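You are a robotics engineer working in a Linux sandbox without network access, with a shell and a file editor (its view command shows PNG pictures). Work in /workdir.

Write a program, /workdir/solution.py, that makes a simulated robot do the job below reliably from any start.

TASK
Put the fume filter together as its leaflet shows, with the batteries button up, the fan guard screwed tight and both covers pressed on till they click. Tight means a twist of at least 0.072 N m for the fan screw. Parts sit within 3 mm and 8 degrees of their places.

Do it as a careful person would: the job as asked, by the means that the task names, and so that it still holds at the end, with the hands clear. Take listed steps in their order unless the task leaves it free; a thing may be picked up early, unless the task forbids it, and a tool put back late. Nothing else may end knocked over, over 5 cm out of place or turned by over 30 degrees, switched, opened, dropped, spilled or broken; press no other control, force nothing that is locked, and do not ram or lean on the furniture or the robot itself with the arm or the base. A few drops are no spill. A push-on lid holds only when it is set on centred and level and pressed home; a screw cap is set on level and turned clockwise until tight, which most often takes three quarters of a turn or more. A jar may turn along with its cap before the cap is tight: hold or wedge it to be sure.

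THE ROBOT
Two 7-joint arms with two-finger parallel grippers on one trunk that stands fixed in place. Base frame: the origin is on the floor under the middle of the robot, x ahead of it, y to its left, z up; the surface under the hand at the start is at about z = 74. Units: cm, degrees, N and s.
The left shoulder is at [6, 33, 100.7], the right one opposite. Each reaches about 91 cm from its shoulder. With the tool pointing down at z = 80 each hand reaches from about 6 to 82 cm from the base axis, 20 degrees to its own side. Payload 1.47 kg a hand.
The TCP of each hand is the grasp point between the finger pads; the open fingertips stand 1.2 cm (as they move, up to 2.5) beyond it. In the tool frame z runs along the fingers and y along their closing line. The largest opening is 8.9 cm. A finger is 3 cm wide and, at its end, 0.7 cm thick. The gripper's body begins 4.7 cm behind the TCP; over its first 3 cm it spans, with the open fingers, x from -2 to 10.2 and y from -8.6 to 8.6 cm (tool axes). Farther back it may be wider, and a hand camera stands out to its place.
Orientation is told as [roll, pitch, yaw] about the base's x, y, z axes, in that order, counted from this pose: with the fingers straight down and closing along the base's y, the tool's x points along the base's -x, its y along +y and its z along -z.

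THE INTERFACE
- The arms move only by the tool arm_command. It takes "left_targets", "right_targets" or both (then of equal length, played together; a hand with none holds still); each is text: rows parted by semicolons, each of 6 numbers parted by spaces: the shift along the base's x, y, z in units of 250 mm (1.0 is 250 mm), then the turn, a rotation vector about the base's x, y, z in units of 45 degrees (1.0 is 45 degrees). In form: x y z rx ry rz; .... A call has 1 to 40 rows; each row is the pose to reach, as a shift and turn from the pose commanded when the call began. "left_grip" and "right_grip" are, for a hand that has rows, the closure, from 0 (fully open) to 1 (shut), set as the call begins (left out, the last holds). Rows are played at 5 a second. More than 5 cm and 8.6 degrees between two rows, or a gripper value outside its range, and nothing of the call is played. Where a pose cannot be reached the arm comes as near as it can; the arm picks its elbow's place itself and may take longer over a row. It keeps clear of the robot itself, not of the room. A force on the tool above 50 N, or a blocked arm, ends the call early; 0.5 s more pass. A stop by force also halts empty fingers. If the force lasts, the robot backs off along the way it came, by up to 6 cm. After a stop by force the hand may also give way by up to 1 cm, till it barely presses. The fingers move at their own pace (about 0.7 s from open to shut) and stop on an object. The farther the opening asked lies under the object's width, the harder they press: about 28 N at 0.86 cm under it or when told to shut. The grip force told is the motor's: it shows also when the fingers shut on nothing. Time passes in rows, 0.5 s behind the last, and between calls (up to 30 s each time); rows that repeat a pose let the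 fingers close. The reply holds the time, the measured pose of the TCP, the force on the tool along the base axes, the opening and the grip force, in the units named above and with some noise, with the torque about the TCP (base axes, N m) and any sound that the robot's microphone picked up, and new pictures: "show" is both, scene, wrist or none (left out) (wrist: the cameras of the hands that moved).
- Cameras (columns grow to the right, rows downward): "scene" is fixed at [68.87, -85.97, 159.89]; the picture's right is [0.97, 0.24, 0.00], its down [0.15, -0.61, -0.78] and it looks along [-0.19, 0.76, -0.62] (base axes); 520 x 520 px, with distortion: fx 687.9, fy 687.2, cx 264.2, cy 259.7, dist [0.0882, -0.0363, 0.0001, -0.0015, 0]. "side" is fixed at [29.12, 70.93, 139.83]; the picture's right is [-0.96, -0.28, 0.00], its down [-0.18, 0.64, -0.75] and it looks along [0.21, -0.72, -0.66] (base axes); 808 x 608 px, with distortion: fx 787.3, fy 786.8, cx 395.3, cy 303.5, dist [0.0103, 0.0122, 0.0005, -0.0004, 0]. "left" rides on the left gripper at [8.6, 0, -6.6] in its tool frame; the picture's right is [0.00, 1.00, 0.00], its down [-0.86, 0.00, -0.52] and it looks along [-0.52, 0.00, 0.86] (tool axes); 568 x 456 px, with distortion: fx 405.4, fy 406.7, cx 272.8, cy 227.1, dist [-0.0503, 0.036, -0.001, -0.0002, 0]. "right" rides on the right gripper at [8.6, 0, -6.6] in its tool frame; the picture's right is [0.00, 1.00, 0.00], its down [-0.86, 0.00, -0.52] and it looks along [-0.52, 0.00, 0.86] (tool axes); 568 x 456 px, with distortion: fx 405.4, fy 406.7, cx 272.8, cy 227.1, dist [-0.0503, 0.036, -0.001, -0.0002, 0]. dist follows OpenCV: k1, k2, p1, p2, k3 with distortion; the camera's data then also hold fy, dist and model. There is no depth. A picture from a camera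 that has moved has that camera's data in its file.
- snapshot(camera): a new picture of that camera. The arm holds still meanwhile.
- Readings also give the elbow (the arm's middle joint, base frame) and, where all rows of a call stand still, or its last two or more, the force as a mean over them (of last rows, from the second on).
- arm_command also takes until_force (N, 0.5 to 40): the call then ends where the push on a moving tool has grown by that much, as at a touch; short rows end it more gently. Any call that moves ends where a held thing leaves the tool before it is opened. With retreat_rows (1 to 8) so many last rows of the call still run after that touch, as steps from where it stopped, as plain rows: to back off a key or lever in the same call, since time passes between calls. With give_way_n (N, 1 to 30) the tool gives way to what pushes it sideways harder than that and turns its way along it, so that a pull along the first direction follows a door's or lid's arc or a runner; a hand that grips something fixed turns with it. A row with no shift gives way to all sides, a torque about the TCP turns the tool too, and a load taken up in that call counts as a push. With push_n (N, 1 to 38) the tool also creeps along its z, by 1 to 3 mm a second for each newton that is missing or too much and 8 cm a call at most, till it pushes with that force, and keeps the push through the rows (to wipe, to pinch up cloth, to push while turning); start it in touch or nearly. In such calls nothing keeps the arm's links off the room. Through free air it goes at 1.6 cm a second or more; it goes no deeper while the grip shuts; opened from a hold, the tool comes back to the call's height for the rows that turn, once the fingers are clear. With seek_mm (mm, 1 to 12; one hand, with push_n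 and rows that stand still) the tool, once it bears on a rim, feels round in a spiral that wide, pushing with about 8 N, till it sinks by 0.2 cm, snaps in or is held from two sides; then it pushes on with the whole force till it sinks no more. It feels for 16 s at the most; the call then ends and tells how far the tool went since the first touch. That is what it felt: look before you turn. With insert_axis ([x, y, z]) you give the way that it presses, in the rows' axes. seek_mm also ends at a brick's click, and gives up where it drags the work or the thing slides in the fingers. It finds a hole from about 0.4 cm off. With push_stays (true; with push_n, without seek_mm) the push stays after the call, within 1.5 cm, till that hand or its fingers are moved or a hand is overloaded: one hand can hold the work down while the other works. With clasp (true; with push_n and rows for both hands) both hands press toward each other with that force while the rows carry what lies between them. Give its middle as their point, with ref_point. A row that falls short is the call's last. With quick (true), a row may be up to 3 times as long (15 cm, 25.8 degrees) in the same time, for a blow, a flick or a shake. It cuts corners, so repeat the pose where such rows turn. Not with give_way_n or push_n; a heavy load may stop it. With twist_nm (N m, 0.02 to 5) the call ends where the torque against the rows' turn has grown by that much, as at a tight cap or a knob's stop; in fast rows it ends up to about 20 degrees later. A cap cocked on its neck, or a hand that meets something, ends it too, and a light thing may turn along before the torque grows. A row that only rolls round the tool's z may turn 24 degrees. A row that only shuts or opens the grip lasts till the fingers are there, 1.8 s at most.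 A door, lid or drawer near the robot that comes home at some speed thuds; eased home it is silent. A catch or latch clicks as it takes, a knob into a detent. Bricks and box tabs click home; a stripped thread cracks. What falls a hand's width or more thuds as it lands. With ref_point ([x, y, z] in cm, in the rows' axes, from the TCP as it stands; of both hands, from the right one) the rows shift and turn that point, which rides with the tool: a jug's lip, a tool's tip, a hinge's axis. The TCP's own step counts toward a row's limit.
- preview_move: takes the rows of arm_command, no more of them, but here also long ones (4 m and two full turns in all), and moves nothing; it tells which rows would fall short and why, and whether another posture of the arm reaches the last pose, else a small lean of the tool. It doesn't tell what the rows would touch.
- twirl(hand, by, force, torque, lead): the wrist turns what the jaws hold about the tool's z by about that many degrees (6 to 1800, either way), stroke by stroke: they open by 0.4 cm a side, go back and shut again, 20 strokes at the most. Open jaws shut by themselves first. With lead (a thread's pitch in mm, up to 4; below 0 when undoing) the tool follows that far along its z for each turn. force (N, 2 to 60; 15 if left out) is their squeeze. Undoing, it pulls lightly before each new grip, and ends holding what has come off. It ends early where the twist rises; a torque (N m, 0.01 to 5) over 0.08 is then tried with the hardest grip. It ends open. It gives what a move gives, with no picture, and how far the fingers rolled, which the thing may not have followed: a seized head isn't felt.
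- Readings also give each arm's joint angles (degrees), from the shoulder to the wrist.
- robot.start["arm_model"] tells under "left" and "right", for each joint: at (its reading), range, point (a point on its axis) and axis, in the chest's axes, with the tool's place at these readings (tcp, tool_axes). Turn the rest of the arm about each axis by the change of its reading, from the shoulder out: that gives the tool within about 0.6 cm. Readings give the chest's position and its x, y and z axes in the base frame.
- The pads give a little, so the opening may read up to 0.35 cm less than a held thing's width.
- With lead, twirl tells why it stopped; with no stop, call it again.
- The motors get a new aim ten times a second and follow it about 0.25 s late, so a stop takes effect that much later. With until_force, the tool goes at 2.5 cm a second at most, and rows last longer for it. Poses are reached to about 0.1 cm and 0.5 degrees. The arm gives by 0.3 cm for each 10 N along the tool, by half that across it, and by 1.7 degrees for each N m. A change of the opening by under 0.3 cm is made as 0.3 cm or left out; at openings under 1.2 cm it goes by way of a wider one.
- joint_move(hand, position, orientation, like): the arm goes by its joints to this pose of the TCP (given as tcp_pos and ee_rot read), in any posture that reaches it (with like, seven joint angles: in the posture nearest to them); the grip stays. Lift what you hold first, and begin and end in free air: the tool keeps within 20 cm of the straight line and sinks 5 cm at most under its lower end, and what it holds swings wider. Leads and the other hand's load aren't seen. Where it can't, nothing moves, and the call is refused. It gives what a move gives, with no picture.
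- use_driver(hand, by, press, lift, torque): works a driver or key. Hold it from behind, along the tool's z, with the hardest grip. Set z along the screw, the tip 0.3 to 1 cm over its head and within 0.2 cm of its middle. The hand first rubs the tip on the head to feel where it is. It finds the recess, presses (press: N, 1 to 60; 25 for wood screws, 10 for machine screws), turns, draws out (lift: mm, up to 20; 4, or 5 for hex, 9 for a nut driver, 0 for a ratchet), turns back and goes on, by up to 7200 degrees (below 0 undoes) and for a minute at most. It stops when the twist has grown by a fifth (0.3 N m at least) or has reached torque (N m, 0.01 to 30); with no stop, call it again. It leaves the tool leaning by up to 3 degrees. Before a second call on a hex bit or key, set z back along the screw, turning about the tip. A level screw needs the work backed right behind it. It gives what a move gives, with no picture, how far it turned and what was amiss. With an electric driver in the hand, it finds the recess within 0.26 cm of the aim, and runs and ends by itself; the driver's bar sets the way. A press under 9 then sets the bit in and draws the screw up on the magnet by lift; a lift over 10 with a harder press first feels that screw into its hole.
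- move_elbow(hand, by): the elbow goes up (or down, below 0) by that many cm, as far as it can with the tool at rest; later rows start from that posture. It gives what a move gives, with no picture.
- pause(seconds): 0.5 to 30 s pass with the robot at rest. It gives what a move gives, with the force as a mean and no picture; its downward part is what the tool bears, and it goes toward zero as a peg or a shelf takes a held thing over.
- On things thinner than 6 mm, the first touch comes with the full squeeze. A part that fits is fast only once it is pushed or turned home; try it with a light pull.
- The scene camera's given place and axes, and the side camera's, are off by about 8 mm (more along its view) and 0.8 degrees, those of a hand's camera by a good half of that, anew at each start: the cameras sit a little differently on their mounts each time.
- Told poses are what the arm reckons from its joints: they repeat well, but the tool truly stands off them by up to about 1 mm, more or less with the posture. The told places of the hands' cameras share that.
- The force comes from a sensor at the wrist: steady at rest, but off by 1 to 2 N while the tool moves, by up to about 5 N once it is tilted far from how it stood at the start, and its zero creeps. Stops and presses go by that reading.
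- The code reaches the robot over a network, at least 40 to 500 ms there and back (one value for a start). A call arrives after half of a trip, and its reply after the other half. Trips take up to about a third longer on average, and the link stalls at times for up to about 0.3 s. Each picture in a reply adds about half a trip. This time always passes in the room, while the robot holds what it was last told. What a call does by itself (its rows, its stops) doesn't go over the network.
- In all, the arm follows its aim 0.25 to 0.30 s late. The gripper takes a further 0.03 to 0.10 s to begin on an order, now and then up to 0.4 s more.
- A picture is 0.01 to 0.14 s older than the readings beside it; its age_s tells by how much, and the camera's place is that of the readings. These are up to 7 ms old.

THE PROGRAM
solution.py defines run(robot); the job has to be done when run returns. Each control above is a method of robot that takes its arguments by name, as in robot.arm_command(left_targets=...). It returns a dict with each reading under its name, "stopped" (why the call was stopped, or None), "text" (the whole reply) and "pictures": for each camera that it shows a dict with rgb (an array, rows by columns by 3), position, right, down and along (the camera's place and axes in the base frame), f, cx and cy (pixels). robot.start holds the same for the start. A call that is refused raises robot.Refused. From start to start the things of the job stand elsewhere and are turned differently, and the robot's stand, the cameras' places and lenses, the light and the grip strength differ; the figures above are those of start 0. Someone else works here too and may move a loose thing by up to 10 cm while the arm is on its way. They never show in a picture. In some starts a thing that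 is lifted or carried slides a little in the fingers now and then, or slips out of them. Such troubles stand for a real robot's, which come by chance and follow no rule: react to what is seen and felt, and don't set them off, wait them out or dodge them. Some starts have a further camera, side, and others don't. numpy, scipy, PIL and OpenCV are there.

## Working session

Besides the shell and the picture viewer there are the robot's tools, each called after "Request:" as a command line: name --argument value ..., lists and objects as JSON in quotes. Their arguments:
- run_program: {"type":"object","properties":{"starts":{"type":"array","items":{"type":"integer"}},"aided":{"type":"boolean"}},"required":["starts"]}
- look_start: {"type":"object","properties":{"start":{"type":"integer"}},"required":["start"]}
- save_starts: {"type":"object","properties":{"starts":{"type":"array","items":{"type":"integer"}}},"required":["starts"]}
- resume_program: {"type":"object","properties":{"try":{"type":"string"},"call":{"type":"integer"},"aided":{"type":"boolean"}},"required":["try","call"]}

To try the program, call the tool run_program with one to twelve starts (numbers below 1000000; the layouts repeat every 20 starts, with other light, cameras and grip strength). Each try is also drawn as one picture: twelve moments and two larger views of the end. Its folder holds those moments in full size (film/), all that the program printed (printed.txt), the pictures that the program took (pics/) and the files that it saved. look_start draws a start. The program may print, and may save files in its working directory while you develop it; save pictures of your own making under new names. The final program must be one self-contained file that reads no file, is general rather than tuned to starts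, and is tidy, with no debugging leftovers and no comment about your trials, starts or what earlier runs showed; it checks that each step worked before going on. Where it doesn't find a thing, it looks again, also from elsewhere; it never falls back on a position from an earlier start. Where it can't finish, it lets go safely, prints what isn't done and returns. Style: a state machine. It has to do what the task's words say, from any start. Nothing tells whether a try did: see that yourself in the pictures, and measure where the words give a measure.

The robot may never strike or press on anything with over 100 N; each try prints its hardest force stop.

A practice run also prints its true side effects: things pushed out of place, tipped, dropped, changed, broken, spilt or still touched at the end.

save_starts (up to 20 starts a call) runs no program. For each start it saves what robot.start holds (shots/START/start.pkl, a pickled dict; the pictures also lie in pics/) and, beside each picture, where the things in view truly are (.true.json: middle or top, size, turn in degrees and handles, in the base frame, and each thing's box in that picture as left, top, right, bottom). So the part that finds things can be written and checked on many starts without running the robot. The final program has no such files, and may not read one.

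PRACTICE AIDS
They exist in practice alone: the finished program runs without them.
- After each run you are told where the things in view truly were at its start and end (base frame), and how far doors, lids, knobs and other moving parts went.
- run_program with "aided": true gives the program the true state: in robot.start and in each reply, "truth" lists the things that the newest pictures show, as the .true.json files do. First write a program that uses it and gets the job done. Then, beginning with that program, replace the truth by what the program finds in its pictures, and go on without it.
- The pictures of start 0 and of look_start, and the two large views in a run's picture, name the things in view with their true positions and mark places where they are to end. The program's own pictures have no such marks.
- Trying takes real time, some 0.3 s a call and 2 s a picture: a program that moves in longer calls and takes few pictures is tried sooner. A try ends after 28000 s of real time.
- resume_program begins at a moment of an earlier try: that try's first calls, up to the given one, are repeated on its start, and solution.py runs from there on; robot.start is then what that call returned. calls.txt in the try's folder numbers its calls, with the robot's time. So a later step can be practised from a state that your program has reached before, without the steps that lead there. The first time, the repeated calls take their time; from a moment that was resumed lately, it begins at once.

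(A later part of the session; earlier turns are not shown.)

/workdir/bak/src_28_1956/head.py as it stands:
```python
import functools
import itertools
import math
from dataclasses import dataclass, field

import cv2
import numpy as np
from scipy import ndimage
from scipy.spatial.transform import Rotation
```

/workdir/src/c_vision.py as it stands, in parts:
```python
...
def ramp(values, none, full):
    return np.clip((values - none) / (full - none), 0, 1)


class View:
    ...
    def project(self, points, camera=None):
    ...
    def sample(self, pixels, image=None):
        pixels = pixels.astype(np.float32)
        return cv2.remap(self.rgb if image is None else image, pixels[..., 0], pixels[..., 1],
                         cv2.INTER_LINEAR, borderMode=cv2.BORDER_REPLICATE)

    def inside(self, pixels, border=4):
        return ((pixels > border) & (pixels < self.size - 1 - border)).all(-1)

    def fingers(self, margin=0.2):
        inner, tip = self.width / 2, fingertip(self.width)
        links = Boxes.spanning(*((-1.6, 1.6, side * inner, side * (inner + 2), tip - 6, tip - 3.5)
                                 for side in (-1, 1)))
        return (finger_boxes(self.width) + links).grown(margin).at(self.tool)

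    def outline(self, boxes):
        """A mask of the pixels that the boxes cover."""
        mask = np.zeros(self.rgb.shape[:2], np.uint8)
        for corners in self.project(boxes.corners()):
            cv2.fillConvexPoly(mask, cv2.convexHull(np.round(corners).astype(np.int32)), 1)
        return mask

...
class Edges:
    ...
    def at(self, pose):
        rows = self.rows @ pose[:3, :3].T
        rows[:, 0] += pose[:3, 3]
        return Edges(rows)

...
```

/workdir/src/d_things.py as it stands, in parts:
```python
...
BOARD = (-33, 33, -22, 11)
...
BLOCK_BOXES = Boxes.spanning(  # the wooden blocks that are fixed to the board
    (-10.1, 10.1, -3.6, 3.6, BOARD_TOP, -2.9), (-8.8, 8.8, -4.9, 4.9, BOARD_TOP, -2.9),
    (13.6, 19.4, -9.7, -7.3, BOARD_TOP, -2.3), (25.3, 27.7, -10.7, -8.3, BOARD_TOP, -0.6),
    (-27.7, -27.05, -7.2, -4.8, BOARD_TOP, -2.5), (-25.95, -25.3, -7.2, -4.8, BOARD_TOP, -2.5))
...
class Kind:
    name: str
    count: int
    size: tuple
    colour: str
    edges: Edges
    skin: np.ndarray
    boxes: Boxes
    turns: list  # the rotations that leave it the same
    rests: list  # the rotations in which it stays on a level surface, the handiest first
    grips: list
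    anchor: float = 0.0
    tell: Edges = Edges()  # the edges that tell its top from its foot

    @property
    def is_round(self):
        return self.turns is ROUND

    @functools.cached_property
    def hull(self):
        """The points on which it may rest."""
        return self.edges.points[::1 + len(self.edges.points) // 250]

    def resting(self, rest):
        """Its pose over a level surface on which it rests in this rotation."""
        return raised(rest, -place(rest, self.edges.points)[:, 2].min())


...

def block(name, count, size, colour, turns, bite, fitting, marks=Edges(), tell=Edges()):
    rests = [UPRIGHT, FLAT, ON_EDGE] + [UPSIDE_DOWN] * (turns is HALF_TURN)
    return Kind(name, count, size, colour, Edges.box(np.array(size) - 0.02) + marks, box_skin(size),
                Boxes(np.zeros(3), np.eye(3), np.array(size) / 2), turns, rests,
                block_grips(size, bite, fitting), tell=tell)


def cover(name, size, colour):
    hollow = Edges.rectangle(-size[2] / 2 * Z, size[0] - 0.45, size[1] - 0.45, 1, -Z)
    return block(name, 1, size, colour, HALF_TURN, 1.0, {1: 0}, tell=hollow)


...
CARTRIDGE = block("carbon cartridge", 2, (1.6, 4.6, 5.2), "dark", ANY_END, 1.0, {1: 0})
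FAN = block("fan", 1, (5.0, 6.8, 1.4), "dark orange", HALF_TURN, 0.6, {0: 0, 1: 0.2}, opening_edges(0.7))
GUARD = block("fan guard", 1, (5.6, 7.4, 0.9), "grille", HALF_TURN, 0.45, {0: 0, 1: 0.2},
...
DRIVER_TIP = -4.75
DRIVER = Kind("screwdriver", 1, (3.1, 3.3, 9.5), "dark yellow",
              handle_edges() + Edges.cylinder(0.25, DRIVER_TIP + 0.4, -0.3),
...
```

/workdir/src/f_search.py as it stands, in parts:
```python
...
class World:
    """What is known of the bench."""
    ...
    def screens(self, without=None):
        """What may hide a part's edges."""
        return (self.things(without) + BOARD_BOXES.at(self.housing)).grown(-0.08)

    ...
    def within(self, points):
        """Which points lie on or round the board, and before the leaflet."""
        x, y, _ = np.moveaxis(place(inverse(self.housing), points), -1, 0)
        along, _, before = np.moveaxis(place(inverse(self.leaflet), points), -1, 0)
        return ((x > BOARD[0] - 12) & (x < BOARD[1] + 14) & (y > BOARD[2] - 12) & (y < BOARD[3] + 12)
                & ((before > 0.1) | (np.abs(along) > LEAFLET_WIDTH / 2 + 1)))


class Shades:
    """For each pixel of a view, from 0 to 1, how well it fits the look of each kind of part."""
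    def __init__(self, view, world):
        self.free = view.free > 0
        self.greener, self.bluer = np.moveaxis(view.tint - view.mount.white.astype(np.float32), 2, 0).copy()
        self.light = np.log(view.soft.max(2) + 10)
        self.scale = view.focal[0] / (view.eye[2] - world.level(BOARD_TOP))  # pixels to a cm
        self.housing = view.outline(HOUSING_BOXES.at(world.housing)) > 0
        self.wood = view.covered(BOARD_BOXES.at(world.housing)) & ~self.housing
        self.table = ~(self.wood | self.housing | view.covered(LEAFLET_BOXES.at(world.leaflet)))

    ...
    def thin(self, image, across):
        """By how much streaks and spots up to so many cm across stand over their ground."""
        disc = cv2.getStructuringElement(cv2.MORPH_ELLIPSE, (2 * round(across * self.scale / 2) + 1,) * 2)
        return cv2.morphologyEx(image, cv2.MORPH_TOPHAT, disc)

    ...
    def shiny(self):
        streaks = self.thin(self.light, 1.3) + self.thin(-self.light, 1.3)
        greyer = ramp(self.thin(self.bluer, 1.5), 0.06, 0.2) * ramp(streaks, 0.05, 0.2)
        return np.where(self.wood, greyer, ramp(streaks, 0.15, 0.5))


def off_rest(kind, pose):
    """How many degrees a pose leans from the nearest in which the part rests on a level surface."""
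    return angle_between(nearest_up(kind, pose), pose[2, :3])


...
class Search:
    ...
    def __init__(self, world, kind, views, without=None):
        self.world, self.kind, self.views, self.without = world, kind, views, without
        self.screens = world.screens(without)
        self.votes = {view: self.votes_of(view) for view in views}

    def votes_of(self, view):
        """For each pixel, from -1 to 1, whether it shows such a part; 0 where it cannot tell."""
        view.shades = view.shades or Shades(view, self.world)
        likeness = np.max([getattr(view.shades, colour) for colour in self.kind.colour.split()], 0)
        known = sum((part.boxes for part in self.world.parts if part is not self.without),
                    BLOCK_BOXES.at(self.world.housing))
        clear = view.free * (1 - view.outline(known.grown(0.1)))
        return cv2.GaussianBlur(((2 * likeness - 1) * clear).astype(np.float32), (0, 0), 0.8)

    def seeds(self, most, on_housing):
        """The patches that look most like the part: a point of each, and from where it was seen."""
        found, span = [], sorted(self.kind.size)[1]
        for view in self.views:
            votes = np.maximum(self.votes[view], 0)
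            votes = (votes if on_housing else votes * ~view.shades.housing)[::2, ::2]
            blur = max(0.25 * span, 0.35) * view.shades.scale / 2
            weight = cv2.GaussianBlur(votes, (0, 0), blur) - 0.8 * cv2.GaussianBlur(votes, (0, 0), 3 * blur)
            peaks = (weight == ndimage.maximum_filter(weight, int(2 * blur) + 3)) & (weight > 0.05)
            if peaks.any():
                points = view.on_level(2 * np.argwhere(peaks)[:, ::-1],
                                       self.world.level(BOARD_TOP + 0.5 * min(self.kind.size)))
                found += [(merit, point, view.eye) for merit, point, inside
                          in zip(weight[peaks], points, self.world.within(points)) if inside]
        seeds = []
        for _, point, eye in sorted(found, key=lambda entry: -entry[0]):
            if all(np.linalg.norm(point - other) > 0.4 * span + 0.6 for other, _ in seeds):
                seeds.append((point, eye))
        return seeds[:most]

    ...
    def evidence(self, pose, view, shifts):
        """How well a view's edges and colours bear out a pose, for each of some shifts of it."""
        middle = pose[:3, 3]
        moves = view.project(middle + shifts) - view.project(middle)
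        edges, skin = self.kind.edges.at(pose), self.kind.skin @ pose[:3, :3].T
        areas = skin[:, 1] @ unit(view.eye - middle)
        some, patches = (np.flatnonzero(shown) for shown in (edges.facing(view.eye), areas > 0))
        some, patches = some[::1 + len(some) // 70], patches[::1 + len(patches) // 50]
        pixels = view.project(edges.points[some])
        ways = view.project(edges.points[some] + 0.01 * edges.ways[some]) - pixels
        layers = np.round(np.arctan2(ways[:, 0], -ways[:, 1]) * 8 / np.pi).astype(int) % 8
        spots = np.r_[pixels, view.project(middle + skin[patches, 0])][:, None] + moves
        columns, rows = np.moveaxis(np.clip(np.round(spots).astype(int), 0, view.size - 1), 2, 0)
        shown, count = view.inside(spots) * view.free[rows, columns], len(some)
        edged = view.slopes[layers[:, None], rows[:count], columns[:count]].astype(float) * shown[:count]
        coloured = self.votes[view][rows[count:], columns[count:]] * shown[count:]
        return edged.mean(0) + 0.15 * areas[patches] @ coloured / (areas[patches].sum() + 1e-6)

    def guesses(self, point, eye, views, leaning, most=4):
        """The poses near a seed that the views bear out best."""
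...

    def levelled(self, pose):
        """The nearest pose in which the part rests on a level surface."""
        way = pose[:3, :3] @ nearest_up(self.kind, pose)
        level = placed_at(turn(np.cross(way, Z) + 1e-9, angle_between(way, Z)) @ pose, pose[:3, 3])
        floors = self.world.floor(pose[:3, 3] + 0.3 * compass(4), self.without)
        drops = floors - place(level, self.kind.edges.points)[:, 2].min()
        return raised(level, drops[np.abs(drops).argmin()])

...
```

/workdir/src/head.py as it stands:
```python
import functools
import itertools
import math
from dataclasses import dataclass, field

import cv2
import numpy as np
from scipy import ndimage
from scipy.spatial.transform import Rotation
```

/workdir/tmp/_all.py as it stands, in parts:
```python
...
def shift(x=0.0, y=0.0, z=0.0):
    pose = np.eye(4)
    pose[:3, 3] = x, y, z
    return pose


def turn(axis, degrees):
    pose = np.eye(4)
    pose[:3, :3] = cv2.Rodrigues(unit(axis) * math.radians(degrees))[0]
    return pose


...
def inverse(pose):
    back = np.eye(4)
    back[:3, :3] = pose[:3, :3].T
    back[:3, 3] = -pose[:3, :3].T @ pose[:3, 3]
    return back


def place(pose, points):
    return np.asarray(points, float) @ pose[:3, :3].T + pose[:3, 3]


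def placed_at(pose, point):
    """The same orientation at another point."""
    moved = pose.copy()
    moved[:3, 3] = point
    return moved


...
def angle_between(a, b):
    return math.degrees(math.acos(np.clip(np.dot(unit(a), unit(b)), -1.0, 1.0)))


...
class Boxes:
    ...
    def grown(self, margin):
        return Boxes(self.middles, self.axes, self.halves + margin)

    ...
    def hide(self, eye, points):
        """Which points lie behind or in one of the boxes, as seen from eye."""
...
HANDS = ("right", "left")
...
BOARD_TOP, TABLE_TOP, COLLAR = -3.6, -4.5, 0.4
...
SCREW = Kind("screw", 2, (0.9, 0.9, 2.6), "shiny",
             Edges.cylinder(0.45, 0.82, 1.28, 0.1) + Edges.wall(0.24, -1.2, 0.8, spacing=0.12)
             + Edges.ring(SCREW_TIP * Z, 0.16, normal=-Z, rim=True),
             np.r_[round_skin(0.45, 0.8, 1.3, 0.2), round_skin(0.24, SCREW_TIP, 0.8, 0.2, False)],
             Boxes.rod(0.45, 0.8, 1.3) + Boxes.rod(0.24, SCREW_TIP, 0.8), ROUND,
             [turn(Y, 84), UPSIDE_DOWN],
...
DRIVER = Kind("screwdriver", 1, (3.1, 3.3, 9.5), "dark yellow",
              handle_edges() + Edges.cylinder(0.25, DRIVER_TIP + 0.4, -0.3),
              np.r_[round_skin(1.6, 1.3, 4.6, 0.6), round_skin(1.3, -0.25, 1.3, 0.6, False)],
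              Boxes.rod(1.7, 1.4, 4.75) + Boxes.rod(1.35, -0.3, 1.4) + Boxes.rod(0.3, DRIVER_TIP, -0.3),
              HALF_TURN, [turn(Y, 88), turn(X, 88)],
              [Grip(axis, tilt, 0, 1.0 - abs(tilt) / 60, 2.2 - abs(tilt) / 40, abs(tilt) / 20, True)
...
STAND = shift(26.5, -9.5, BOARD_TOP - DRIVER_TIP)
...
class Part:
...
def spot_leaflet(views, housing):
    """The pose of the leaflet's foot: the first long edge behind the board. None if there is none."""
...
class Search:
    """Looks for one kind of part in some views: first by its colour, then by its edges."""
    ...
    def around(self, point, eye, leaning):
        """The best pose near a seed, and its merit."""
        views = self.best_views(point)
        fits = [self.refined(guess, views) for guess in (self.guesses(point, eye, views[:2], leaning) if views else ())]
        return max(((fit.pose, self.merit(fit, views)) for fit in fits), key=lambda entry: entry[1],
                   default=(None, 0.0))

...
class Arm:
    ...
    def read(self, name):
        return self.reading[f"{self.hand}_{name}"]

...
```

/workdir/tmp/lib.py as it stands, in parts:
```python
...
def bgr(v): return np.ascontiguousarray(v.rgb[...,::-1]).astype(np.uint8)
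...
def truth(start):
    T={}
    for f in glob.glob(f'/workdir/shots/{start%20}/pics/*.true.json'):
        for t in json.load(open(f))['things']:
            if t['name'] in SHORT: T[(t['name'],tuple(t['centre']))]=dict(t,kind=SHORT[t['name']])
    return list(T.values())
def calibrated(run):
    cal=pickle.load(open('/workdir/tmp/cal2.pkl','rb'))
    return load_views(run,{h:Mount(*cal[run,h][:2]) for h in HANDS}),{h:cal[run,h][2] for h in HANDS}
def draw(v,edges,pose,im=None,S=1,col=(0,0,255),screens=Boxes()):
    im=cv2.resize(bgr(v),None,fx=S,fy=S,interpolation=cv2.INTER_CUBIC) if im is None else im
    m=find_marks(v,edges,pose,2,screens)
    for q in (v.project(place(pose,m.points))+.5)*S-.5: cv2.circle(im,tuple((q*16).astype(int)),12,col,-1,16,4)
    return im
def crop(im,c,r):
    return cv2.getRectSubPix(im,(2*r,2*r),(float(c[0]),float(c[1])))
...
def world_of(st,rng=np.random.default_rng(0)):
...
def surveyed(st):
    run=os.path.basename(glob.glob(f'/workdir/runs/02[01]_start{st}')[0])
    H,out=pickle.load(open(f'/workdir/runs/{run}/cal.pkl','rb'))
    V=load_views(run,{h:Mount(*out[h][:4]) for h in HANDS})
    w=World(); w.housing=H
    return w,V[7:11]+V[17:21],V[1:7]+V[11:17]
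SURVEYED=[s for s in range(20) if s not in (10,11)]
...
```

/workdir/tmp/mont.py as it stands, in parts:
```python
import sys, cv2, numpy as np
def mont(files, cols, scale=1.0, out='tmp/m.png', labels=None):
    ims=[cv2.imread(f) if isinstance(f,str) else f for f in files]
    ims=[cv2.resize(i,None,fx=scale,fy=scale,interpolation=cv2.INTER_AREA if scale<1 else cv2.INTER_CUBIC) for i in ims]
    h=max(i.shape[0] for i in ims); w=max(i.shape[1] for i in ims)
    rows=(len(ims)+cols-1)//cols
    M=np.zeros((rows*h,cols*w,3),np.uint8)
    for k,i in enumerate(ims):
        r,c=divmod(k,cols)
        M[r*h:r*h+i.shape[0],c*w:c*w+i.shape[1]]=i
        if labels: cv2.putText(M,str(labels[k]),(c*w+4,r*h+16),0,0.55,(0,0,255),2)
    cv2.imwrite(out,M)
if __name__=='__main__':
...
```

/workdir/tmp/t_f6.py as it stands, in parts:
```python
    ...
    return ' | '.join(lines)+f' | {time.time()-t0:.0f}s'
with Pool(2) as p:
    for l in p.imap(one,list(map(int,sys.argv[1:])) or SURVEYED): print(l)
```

```bash
cd /workdir; python3 - <<'EOF'
p='/workdir/src/f_search.py'; s=open(p).read()
s=s.replace("(y > BOARD[2] - 12)","(y > BOARD[2] - 5)")
a=s.index("    def votes_of"); b=s.index("            blur = max(")
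s=s[:a]+'''    def votes_of(self, view, colours):
        """For each pixel, from -1 to 1, whether it shows such a part; 0 where it cannot tell."""
        view.shades = view.shades or Shades(view, self.world)
        likeness = np.max([getattr(view.shades, colour) for colour in colours], 0)
        known = sum((part.boxes for part in self.world.parts if part is not self.without),
                    BLOCK_BOXES.at(self.world.housing))
        clear = view.free * (1 - view.outline(known.grown(0.1)))
        return cv2.GaussianBlur(((2 * likeness - 1) * clear).astype(np.float32), (0, 0), 0.8)

    def seeds(self, most, thorough):
        """The patches that look most like the part: a point of each, and from where it was seen."""
        found, span = [], sorted(self.kind.size)[1]
        for view in self.views:
            votes = self.votes[view] if thorough else (
                self.votes_of(view, self.kind.colours[:1]) * (view.shades.wood + 0.6 * view.shades.table))
            votes = np.maximum(votes, 0)[::2, ::2]
'''+s[b:]
s=s.replace("self.votes_of(view) for view","self.votes_of(view, kind.colours) for view")
open(p,'w').write(s)
p='/workdir/src/d_things.py'; s=open(p).read()
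s=s.replace("    colour: str\n","    colours: tuple  # names of Shades, the most telling first\n")
s=s.replace('"dark orange"','("orange", "dark")').replace('"dark yellow"','("yellow", "dark")')
for c in ('green','yellow','dark','grille','blue','shiny'): s=s.replace(f'), "{c}"',f'), ("{c}",)')
s=s.replace("size, colour,","size, colours,").replace("size, colour)","size, colours)")
open(p,'w').write(s)
EOF
grep -n 'colour\|",)' src/d_things.py; cd tmp; sed -i 's/with Pool(2) as p/with Pool(2,maxtasksperchild=1) as p/' t_f6.py; OMP_NUM_THREADS=1 timeout 500 python3 t_f6.py
```

```text
54:    colours: tuple  # names of Shades, the most telling first
97:def block(name, count, size, colours, turns, bite, fitting, marks=Edges(), tell=Edges()):
99:    return Kind(name, count, size, colours, Edges.box(np.array(size) - 0.02) + marks, box_skin(size),
104:def cover(name, size, colours):
106:    return block(name, 1, size, colours, HALF_TURN, 1.0, {1: 0}, tell=hollow)
119:BATTERY = Kind("battery", 2, (1.8, 1.8, 5.2), ("green",),
124:FILTER = block("yellow filter", 1, (1.0, 4.6, 5.2), ("yellow",), ANY_END, 1.0, {0: 0, 1: 0.6})
126:CARTRIDGE = block("carbon cartridge", 2, (1.6, 4.6, 5.2), ("dark",), ANY_END, 1.0, {1: 0})
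128:GUARD = block("fan guard", 1, (5.6, 7.4, 0.9), ("grille",), HALF_TURN, 0.45, {0: 0, 1: 0.2},
131:BLUE_COVER = cover("blue cover", (6.7, 5.7, 2.4), ("blue",))
132:GREEN_COVER = cover("green cover", (3.1, 5.4, 2.4), ("green",))
134:SCREW = Kind("screw", 2, (0.9, 0.9, 2.6), ("shiny",),
0 leaflet [-1. 15.] -3.0 | fan 0.87 | cove 0.80 | cove 0.80 0.17? | guar 0.93 0.21? | batt 0.51 0.46 | cart 0.81 0.75 | filt 0.68 | scre 0.46(d42.3,t84/83) 0.41(d50.3,t84/83) 0.39? | 15s
1 leaflet [ 0.8 15.2] -1.0 | fan 0.69 | cove 0.78 | cove 0.90 0.22? | guar 0.91 0.22? | batt 0.75 0.61 | cart 0.80 0.74 0.34? | filt 0.68 | scre 0.45 0.41(d35.9,t84/83) 0.40? | 20s
2 leaflet [-0.6 14. ] 0.0 | fan 0.77 | cove 0.72 | cove 0.47(d0.9,t90/12) 0.18? | guar 0.94 0.30? | batt 0.69 0.52 0.28? | cart 0.87 0.80 0.29? | filt 0.67 | scre 0.49(d36.7,t84/83) 0.47(d23.8,t84/83) 0.40? | 16s
3 leaflet [ 1.9 14.2] -2.0 | fan 0.76 | cove 0.63 | cove 0.82 0.21? | guar 0.91 0.25? | batt 0.57 0.49 | cart 0.85 0.83 0.38? | filt 0.68 | scre 0.47(d23.0,t84/83) 0.43(d30.1,t84/83) 0.37? | 17s
4 leaflet [-2.4 14.6] 2.5 | fan 0.85 | cove 0.76 | cove 0.81 0.12? | guar 0.84 0.11? | batt 0.56 0.50 | cart 0.76 0.65 0.24? | filt 0.74 | scre 0.39(d17.6,t84/83) 0.38(d39.3,t84/83) 0.32? | 19s
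5 leaflet [-0.1 15.2] -0.5 | fan 0.76 | cove 0.73 | cove 0.88 0.36? | guar 0.93 0.21? | batt 0.70 0.69 | cart 0.80 0.72 | filt 0.62 | scre 0.20(d11.3,t84/83) 0.18(d16.4,t84/83) 0.15? | 15s
6 leaflet [-1.9 15.4] 1.0 | fan 0.81 | cove 0.79 | cove 0.69 0.18? | guar 0.95 0.15? | batt 0.70 0.55 | cart 0.85 0.59 0.29? | filt 0.63 | scre 0.42 0.41(d31.3,t84/90) 0.41? | 19s
7 leaflet [ 2.8 15.2] 2.5 | fan 0.80 | cove 0.69 | cove 0.96 0.20? | guar 0.99 0.04? | batt 0.71 0.64 | cart 0.94 0.70 0.21? | filt 0.69 | scre 0.45(d30.0,t84/83) 0.37 0.37? | 18s
8 leaflet [ 0.2 14.1] 0.0 | fan 0.61 | cove 0.49 | cove 0.78 0.15? | guar 0.96 0.21? | batt 0.51 0.48 | cart 0.51 0.16(d3.1,t90/0) 0.13? | filt 0.64 | scre 0.51(d54.3,t83/83) 0.35(d50.2,t84/83) 0.35? | 16s
9 leaflet [ 5.3 15.4] 1.0 | fan 0.71 | cove 0.72 | cove 0.77 0.14? | guar 0.93 | batt 0.62 0.45 | cart 0.77 0.74 0.12? | filt 0.68 | scre 0.51(d49.4,t84/83) 0.43(d41.5,t84/83) 0.40? | 15s
12 leaflet [ 0. 14.] 0.0 | fan 0.68 | cove 0.73 | cove 0.86 0.15? | guar 0.97 0.24? | batt 0.60 0.54 | cart 0.88 0.76 0.39? | filt 0.65 | scre 0.46(d42.3,t84/59) 0.44(d39.3,t84/83) 0.41? | 16s
13 leaflet [ 0.9 14.2] 2.5 | fan 0.83 | cove 0.78 | cove 0.86 0.14? | guar 0.87 | batt 0.47 0.42 | cart 0.76 0.59 0.21? | filt 0.63 | scre 0.44(d44.9,t84/83) 0.35(d0.5,t84/83) 0.33? | 15s
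14 leaflet [ 0.1 14. ] 0.0 | fan 0.74 | cove 0.82 | cove 0.18(d37.6,t90/14) | guar 0.86 0.26? | batt 0.39(d28.3,t84/46) MISSING | cart 0.88 0.79 | filt 0.75 | scre 0.48(d48.8,t84/83) 0.47(d46.0,t84/83) 0.40? | 17s
15 leaflet [-1.6 15.4] -1.5 | fan 0.76 | cove 0.79 | cove 0.83 0.11? | guar 0.92 0.23? | batt 0.56 0.39 | cart 0.69 0.62 0.31? | filt 0.71 | scre 0.48(d28.4,t84/64) 0.45(d41.5,t84/83) 0.42? | 20s
16 leaflet [ 1.6 14.6] 1.5 | fan 0.78 | cove 0.87 | cove 0.86(d0.2,t97/19) 0.23? | guar 0.22(d66.1,t90/11) 0.21? | batt 0.66 0.38(d1.1,t0/49) | cart 0.86 0.75 0.60? | filt 0.68 | scre 0.60(d38.0,t180/83) 0.59(d39.6,t180/83) 0.40? | 13s
17 leaflet [ 1.1 15.3] 2.0 | fan 0.81 | cove 0.80 | cove 0.83 0.20? | guar 0.91 0.19? | batt 0.58 0.52 | cart 0.70 0.64 0.21? | filt 0.65 | scre 0.49(d38.5,t84/83) 0.41(d30.5,t84/83) 0.39? | 18s
18 leaflet [ 0.5 15.3] 1.5 | fan 0.77 | cove 0.81 | cove 0.92 0.22? | guar 0.91 0.06? | batt 0.70 0.69 | cart 0.92 0.31(d3.0,t90/90) 0.26? | filt 0.64 | scre 0.49(d37.5,t85/83) 0.44 0.42? | 18s
19 leaflet [ 0.1 13.9] -0.0 | fan 0.81 | cove 0.87 | cove 0.86 0.20? | guar 0.96 0.23? | batt 0.76 0.50 | cart 0.75 0.63 0.29? | filt 0.75 | scre 0.65(d8.2,t84/82) 0.27 0.17? | 18s
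```

```bash
cd /workdir/tmp; cat > t_s3.py <<'EOF'
from lib import *
from multiprocessing import Pool
def one(st):
    w,S,C=surveyed(st); w.leaflet=spot_leaflet(S,w.housing); w0=world_of(st)
    w.parts=[Part(DRIVER,w.housing@STAND,True)]+[Part(p.kind,w.housing@inverse(w0.housing)@p.pose) for p in w0.parts if p.kind is not SCREW]
    T=[np.array(t['centre']) for t in truth(st) if t['kind']=='screw']
    s=Search(w,SCREW,S); ims=[];lab=[]
    for p,e in s.seeds(7,False):
        P,m=s.around(p,e,False); v=[v for v in S if np.allclose(v.eye,e)][0]
        true=min(np.linalg.norm(p-t) for t in T)<1.5
        im=cv2.resize(bgr(v),None,fx=1,fy=1); q=v.project(p)
        ims.append(crop(im,q,25)); lab.append(f"{'T' if true else ''}{m:.2f}")
    while len(ims)<7: ims.append(ims[0]*0); lab.append('')
    return ims,lab
with Pool(2,maxtasksperchild=1) as p: R=p.map(one,SURVEYED,1)
mont(sum((r[0] for r in R),[]),14,2,'o.png',sum((r[1] for r in R),[]))
EOF
OMP_NUM_THREADS=1 timeout 500 python3 t_s3.py
```

```text
(no output)
```

View /workdir/tmp/o.png

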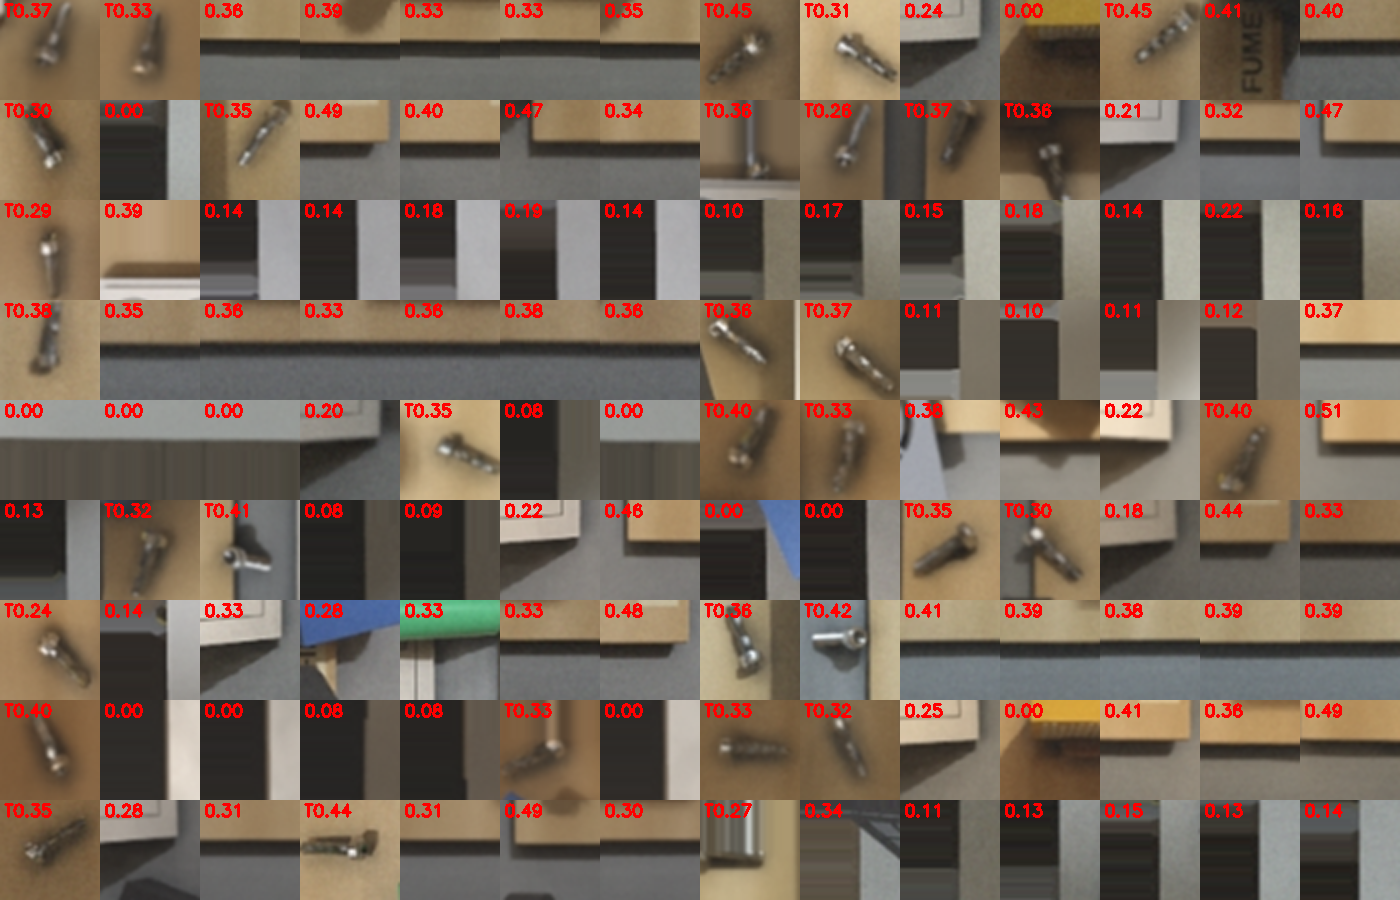

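```bash
cd /workdir; python3 - <<'EOF'
p='/workdir/src/f_search.py'; s=open(p).read()
s=s.replace('''        return np.where(self.wood, greyer, ramp(streaks, 0.15, 0.5))
''','''        corners = cv2.cornerMinEigenVal(self.light, 2 * round(0.8 * self.scale) + 1)
        compact = ramp(np.sqrt(np.maximum(corners, 0)) * self.scale, 0.12, 0.35)  # no part of a long line
        return compact * np.where(self.wood, greyer, ramp(streaks, 0.15, 0.5))
''')
open(p,'w').write(s)
EOF
cd tmp; OMP_NUM_THREADS=1 timeout 500 python3 t_s3.py; cp o.png o1.png
cat >> lib.py <<'EOF'
def closeups(st):
    V,H=calibrated(f'008_start{st}')
    for h in HANDS:
        vs=[v for v in V if v.hand==h]
        deck=place(H[h],[[(x,y,0) for x in range(-8,3) for y in (-3.3,3.3)]])
        vs[0].mount.white=np.median([v.sample(v.project(deck),v.tint)[0] for v in vs[:10] if v.inside(v.project(deck)).all()],(0,1))
        vs[0].mount.base=H['right']@inverse(H[h])
    w=World(); w.housing=H['right']; w.leaflet=w.housing@shift(0,14.5,TABLE_TOP)@turn(X,62)
    return w,V
EOF
cat > t_s4.py <<'EOF'
from lib import *
ims=[];lab=[]
for st in (5,14,18):
    w,V=closeups(st)
    for t in truth(st):
        if t['kind']!='screw': continue
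        c=np.array(t['centre'])
        vs=[v for v in V if v.inside(v.project(c),40) and not v.fingers(.5).hide(v.eye,c[None])[0]]
        vs.sort(key=lambda v:np.linalg.norm(v.eye-c))
        for v in vs[:3]:
            s=Search(w,SCREW,[v]); P,m=s.around(c+(.3,-.2,0),v.eye,False)
            im=draw(v,SCREW.edges,P,S=3); q=v.project(c)*3
            ims.append(crop(im,q,120)); lab.append(f'{m:.2f} {np.linalg.norm(v.eye-c):.0f} {np.linalg.norm(P[:3,3]-c):.2f}')
            ims.append(crop(cv2.resize(cv2.cvtColor((v.shades.shiny*255).astype(np.uint8),8),None,fx=3,fy=3),q,120)); lab.append('')
mont(ims,12,.6,'o2.png',lab)
a=[cv2.imread(f) for f in ('o1.png','o2.png')]; w=max(i.shape[1] for i in a); cv2.imwrite('o.png',np.vstack([np.pad(i,((0,0),(0,w-i.shape[1]),(0,0))) for i in a]))
EOF
OMP_NUM_THREADS=1 timeout 300 python3 t_s4.py
```

```text
(no output)
```

View /workdir/tmp/o.png

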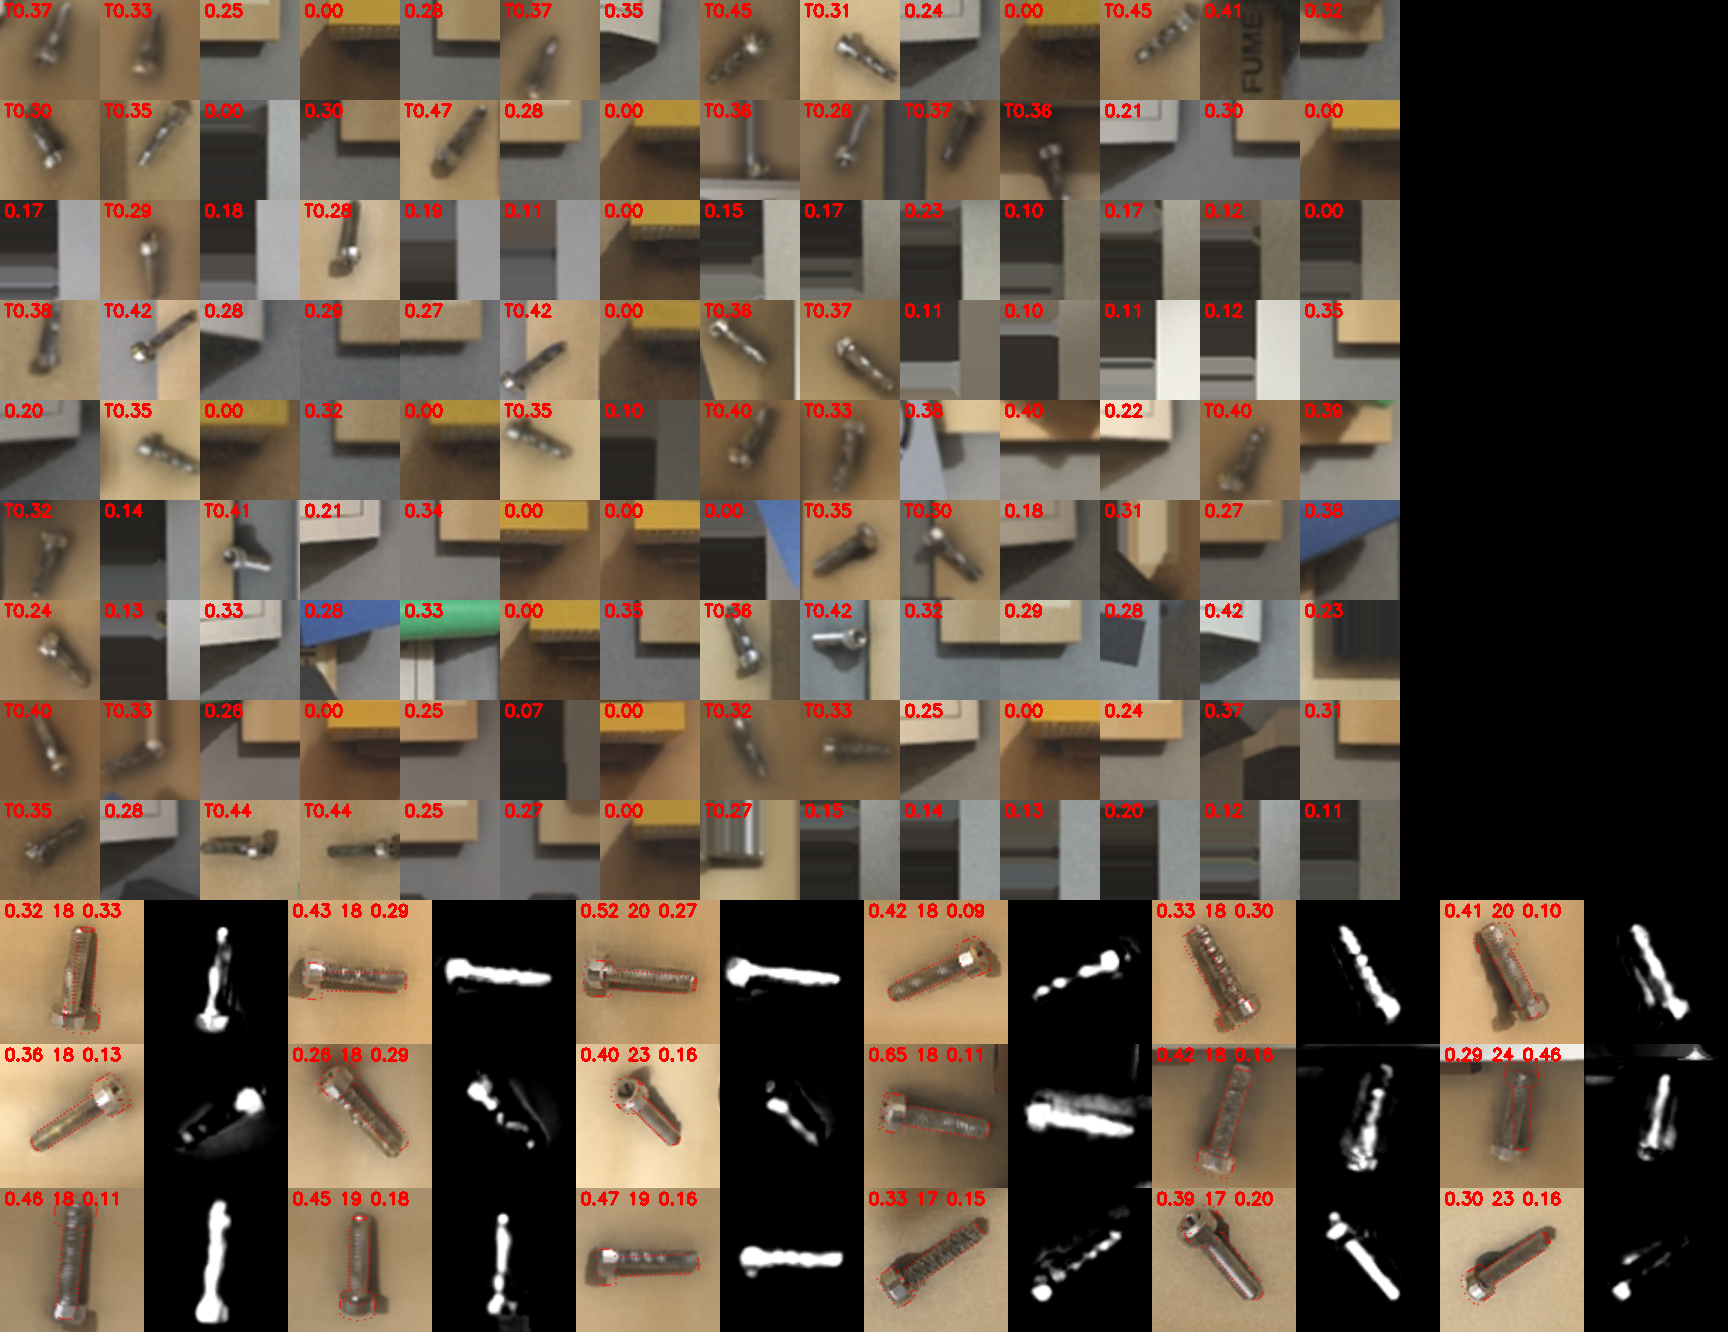

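```bash
cd /workdir/tmp; cat > t_s5.py <<'EOF'
from lib import *
ims=[]
data=[]
for st in (5,14,18):
    w,V=closeups(st)
    for t in truth(st):
        if t['kind']!='screw': continue
        c=np.array(t['centre'])
        vs=[v for v in V if v.inside(v.project(c),40) and not v.fingers(.5).hide(v.eye,c[None])[0]]
        vs.sort(key=lambda v:np.linalg.norm(v.eye-c))
        for v in vs[:2]:
            q=v.project(c); r=42
            L=np.log(v.rgb+10); S=cv2.GaussianBlur(L,(0,0),.8)
            ref=np.median(crop(S,q,60).reshape(-1,3),0)
            bl=(S[...,2]-S[...,0])-(ref[2]-ref[0])
            g=L.mean(2); hp=np.abs(cv2.GaussianBlur(g,(0,0),.6)-cv2.GaussianBlur(g,(0,0),1.6)); en=cv2.GaussianBlur(hp,(0,0),1.2)
            g1=cv2.GaussianBlur(g,(0,0),.6); disc=cv2.getStructuringElement(2,(7,7))
            mg=cv2.morphologyEx(g1,cv2.MORPH_CLOSE,disc)-cv2.morphologyEx(g1,cv2.MORPH_OPEN,disc)
            G=lambda a:cv2.cvtColor(np.clip(crop(a.astype(np.float32),q,r)*255,0,255).astype(np.uint8),8)
            ims+=[crop(bgr(v),q,r),G(.3+bl*2),G(en*14),G(mg*2.5)]
mont(ims,8,2.5,'o.png')
EOF
OMP_NUM_THREADS=1 timeout 300 python3 t_s5.py
```

```text
(no output)
```

View /workdir/tmp/o.png

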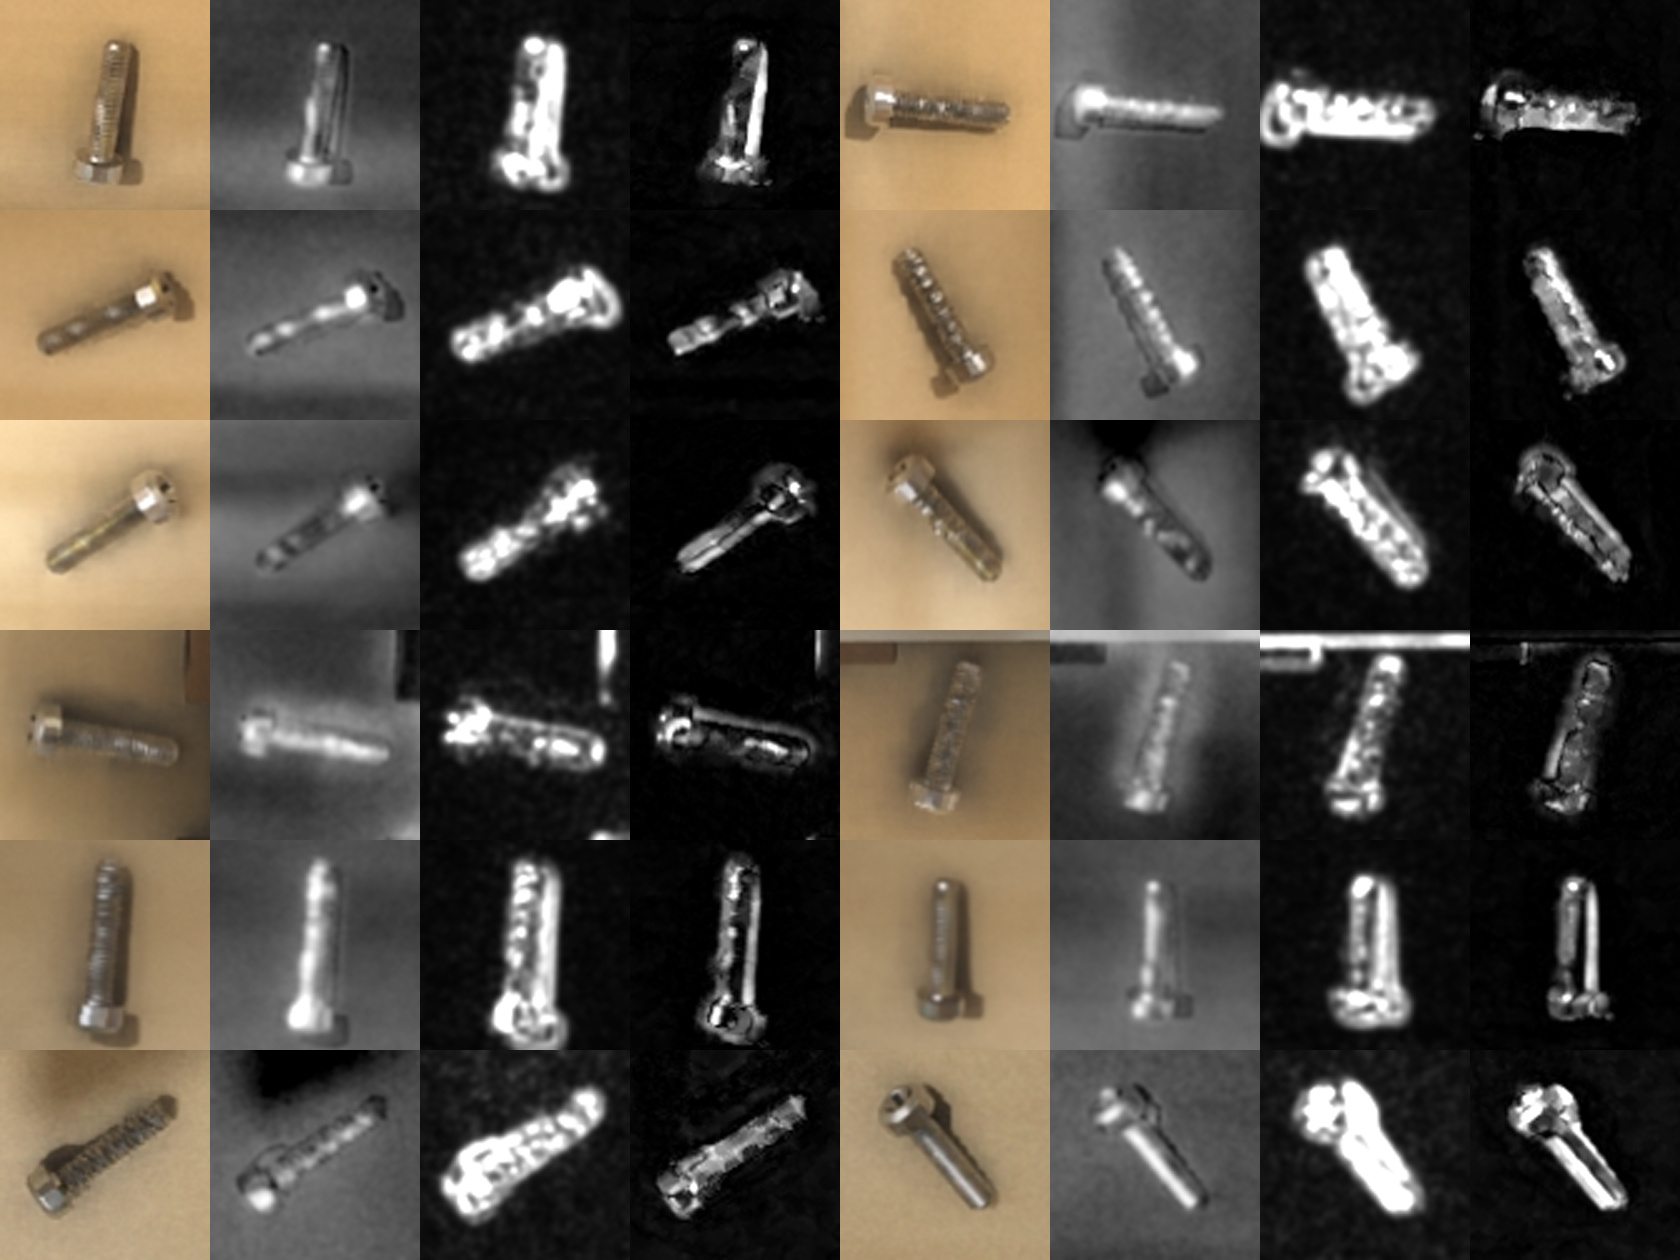

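```bash
cd /workdir; python3 - <<'EOF'
p='/workdir/src/f_search.py'; s=open(p).read()
a=s.index("        streaks = self.thin(self.light, 1.3)"); b=s.index("def off_rest")
s=s[:a]+'''        detail = cv2.GaussianBlur(self.detail, (0, 0), 1.1)
        busy = ramp(detail - 1.3 * np.median(detail), 0.003, 0.025)
        corners = cv2.cornerMinEigenVal(self.light, 2 * round(0.8 * self.scale) + 1)
        compact = ramp(np.sqrt(np.maximum(corners, 0)) * self.scale, 0.08, 0.25)  # no part of a long line
        gleam = np.where(self.wood, self.thin(self.bluer, 1.5), 0.5 * self.thin(self.light, 1.3))
        return compact * (0.4 * busy + 0.6 * ramp(gleam, 0.03, 0.25) * np.minimum(1, 0.3 + 2 * busy))


'''+s[b:]
s=s.replace('''        self.scale = view''','''        plain = np.log(view.rgb.mean(2) + 10)
        self.detail = np.abs(cv2.GaussianBlur(plain, (0, 0), 0.6) - cv2.GaussianBlur(plain, (0, 0), 1.6))
        self.scale = view''')
s=s.replace("edged.mean(0) + 0.15 * areas","edged.mean(0) + self.trust * areas")
s=s.replace("        self.screens = world.screens(without)\n","        self.screens = world.screens(without)\n        self.trust = 0.5 if kind is SCREW else 0.15  # in colour, against edges\n")
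s=s.replace('''    def levelled(self, pose):''','''    def polished(self, pose, views, leaning):
        """A guess moved in ever smaller steps to where the evidence is greatest, and that evidence."""
        ways = np.array(list(itertools.product(range(-3, 4), range(-3, 4), range(-leaning, leaning + 1))))
        for size in (1.0, 0.6, 0.35, 0.2):
            tries, shifts = [], 0.1 * size * ways
            for yaw, lean in itertools.product((0, -1, 1), range(-leaning, leaning + 1)):
                spin = turn(Z, 5 * size * yaw) @ turn(np.cross(Z, pose[:3, 2]) + 1e-9, 9 * size * lean)
                turned = placed_at(spin @ pose, pose[:3, 3])
                merits = sum(self.evidence(turned, view, shifts) for view in views) / len(views)
                tries.append((merits.max(), shift(*shifts[merits.argmax()]) @ turned))
            merit, pose = max(tries, key=lambda entry: entry[0])
        return pose, merit

    def levelled(self, pose):''')
open(p,'w').write(s)
EOF
cd tmp; cat > t_s4.py <<'EOF'
from lib import *
ims=[];lab=[]; res={}
for st in (5,14,18):
    w,V=closeups(st)
    for t in truth(st):
        if t['kind']!='screw': continue
        c=np.array(t['centre'])
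        vs=[v for v in V if v.inside(v.project(c),40) and not v.fingers(.5).hide(v.eye,c[None])[0]]
        vs.sort(key=lambda v:np.linalg.norm(v.eye-c)); vs=[v for v in vs if v.hand==vs[0].hand][:4]
        s=Search(w,SCREW,vs)
        def best(views): 
            R=sorted((s.polished(g,views,0) for g in s.guesses(c+(.3,-.2,0),views[0].eye,views,False,8)),key=lambda e:-e[1])
            flip=[m for P,m in R if P[:3,2]@R[0][0][:3,2]<0]
            return R[0][0],R[0][1],(flip[0] if flip else 0)
        P0,m0,f0=best(vs); out=f'{st} all {m0:.2f}/{f0:.2f} d={P0[:2,3]-c[:2]}'
        for v in vs: ims.append(crop(draw(v,SCREW.edges,P0,S=3),v.project(c)*3,120)); lab.append('')
        for trust in (.15,.5,2):
            s.trust=trust
            for v in vs:
                P,m,f=best([v]); d=inverse(P0)@P
                res.setdefault(trust,[]).append((d[2,3],np.linalg.norm(d[:2,3]),angle_between(P[:3,2],P0[:3,2]),m-f))
        print(out)
for k,r in res.items():
    r=np.array(r); ok=r[:,2]<90; print(k,'flips',(~ok).sum(),'along',np.sort(np.abs(r[ok,0]))[[len(r)//2,-4,-2,-1]],'across',np.sort(r[ok,1])[[len(r)//2,-2,-1]],'yaw',np.sort(r[ok,2])[[len(r)//2,-2,-1]])
mont(ims,8,.85,'o.png',lab)
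EOF
OMP_NUM_THREADS=1 timeout 500 python3 t_s4.py
```

```text
5 all 0.49/0.43 d=[0.124 0.108]
5 all 0.47/0.38 d=[ 0.041 -0.024]
14 all 0.42/0.00 d=[0.039 0.052]
14 all 0.38/0.31 d=[ 0.059 -0.005]
18 all 0.54/0.47 d=[ 0.013 -0.045]
18 all 0.42/0.00 d=[-0.094  0.005]
0.15 flips 1 along [0.038 0.077 0.465 1.233] across [0.044 0.381 4.123] yaw [1.74  5.221 6.713]
0.5 flips 2 along [0.034 0.124 0.425 1.251] across [0.027 0.11  4.122] yaw [1.492 5.967 6.216]
2 flips 7 along [0.073 0.083 0.154 0.336] across [0.047 0.091 0.121] yaw [3.978 4.973 5.967]
```

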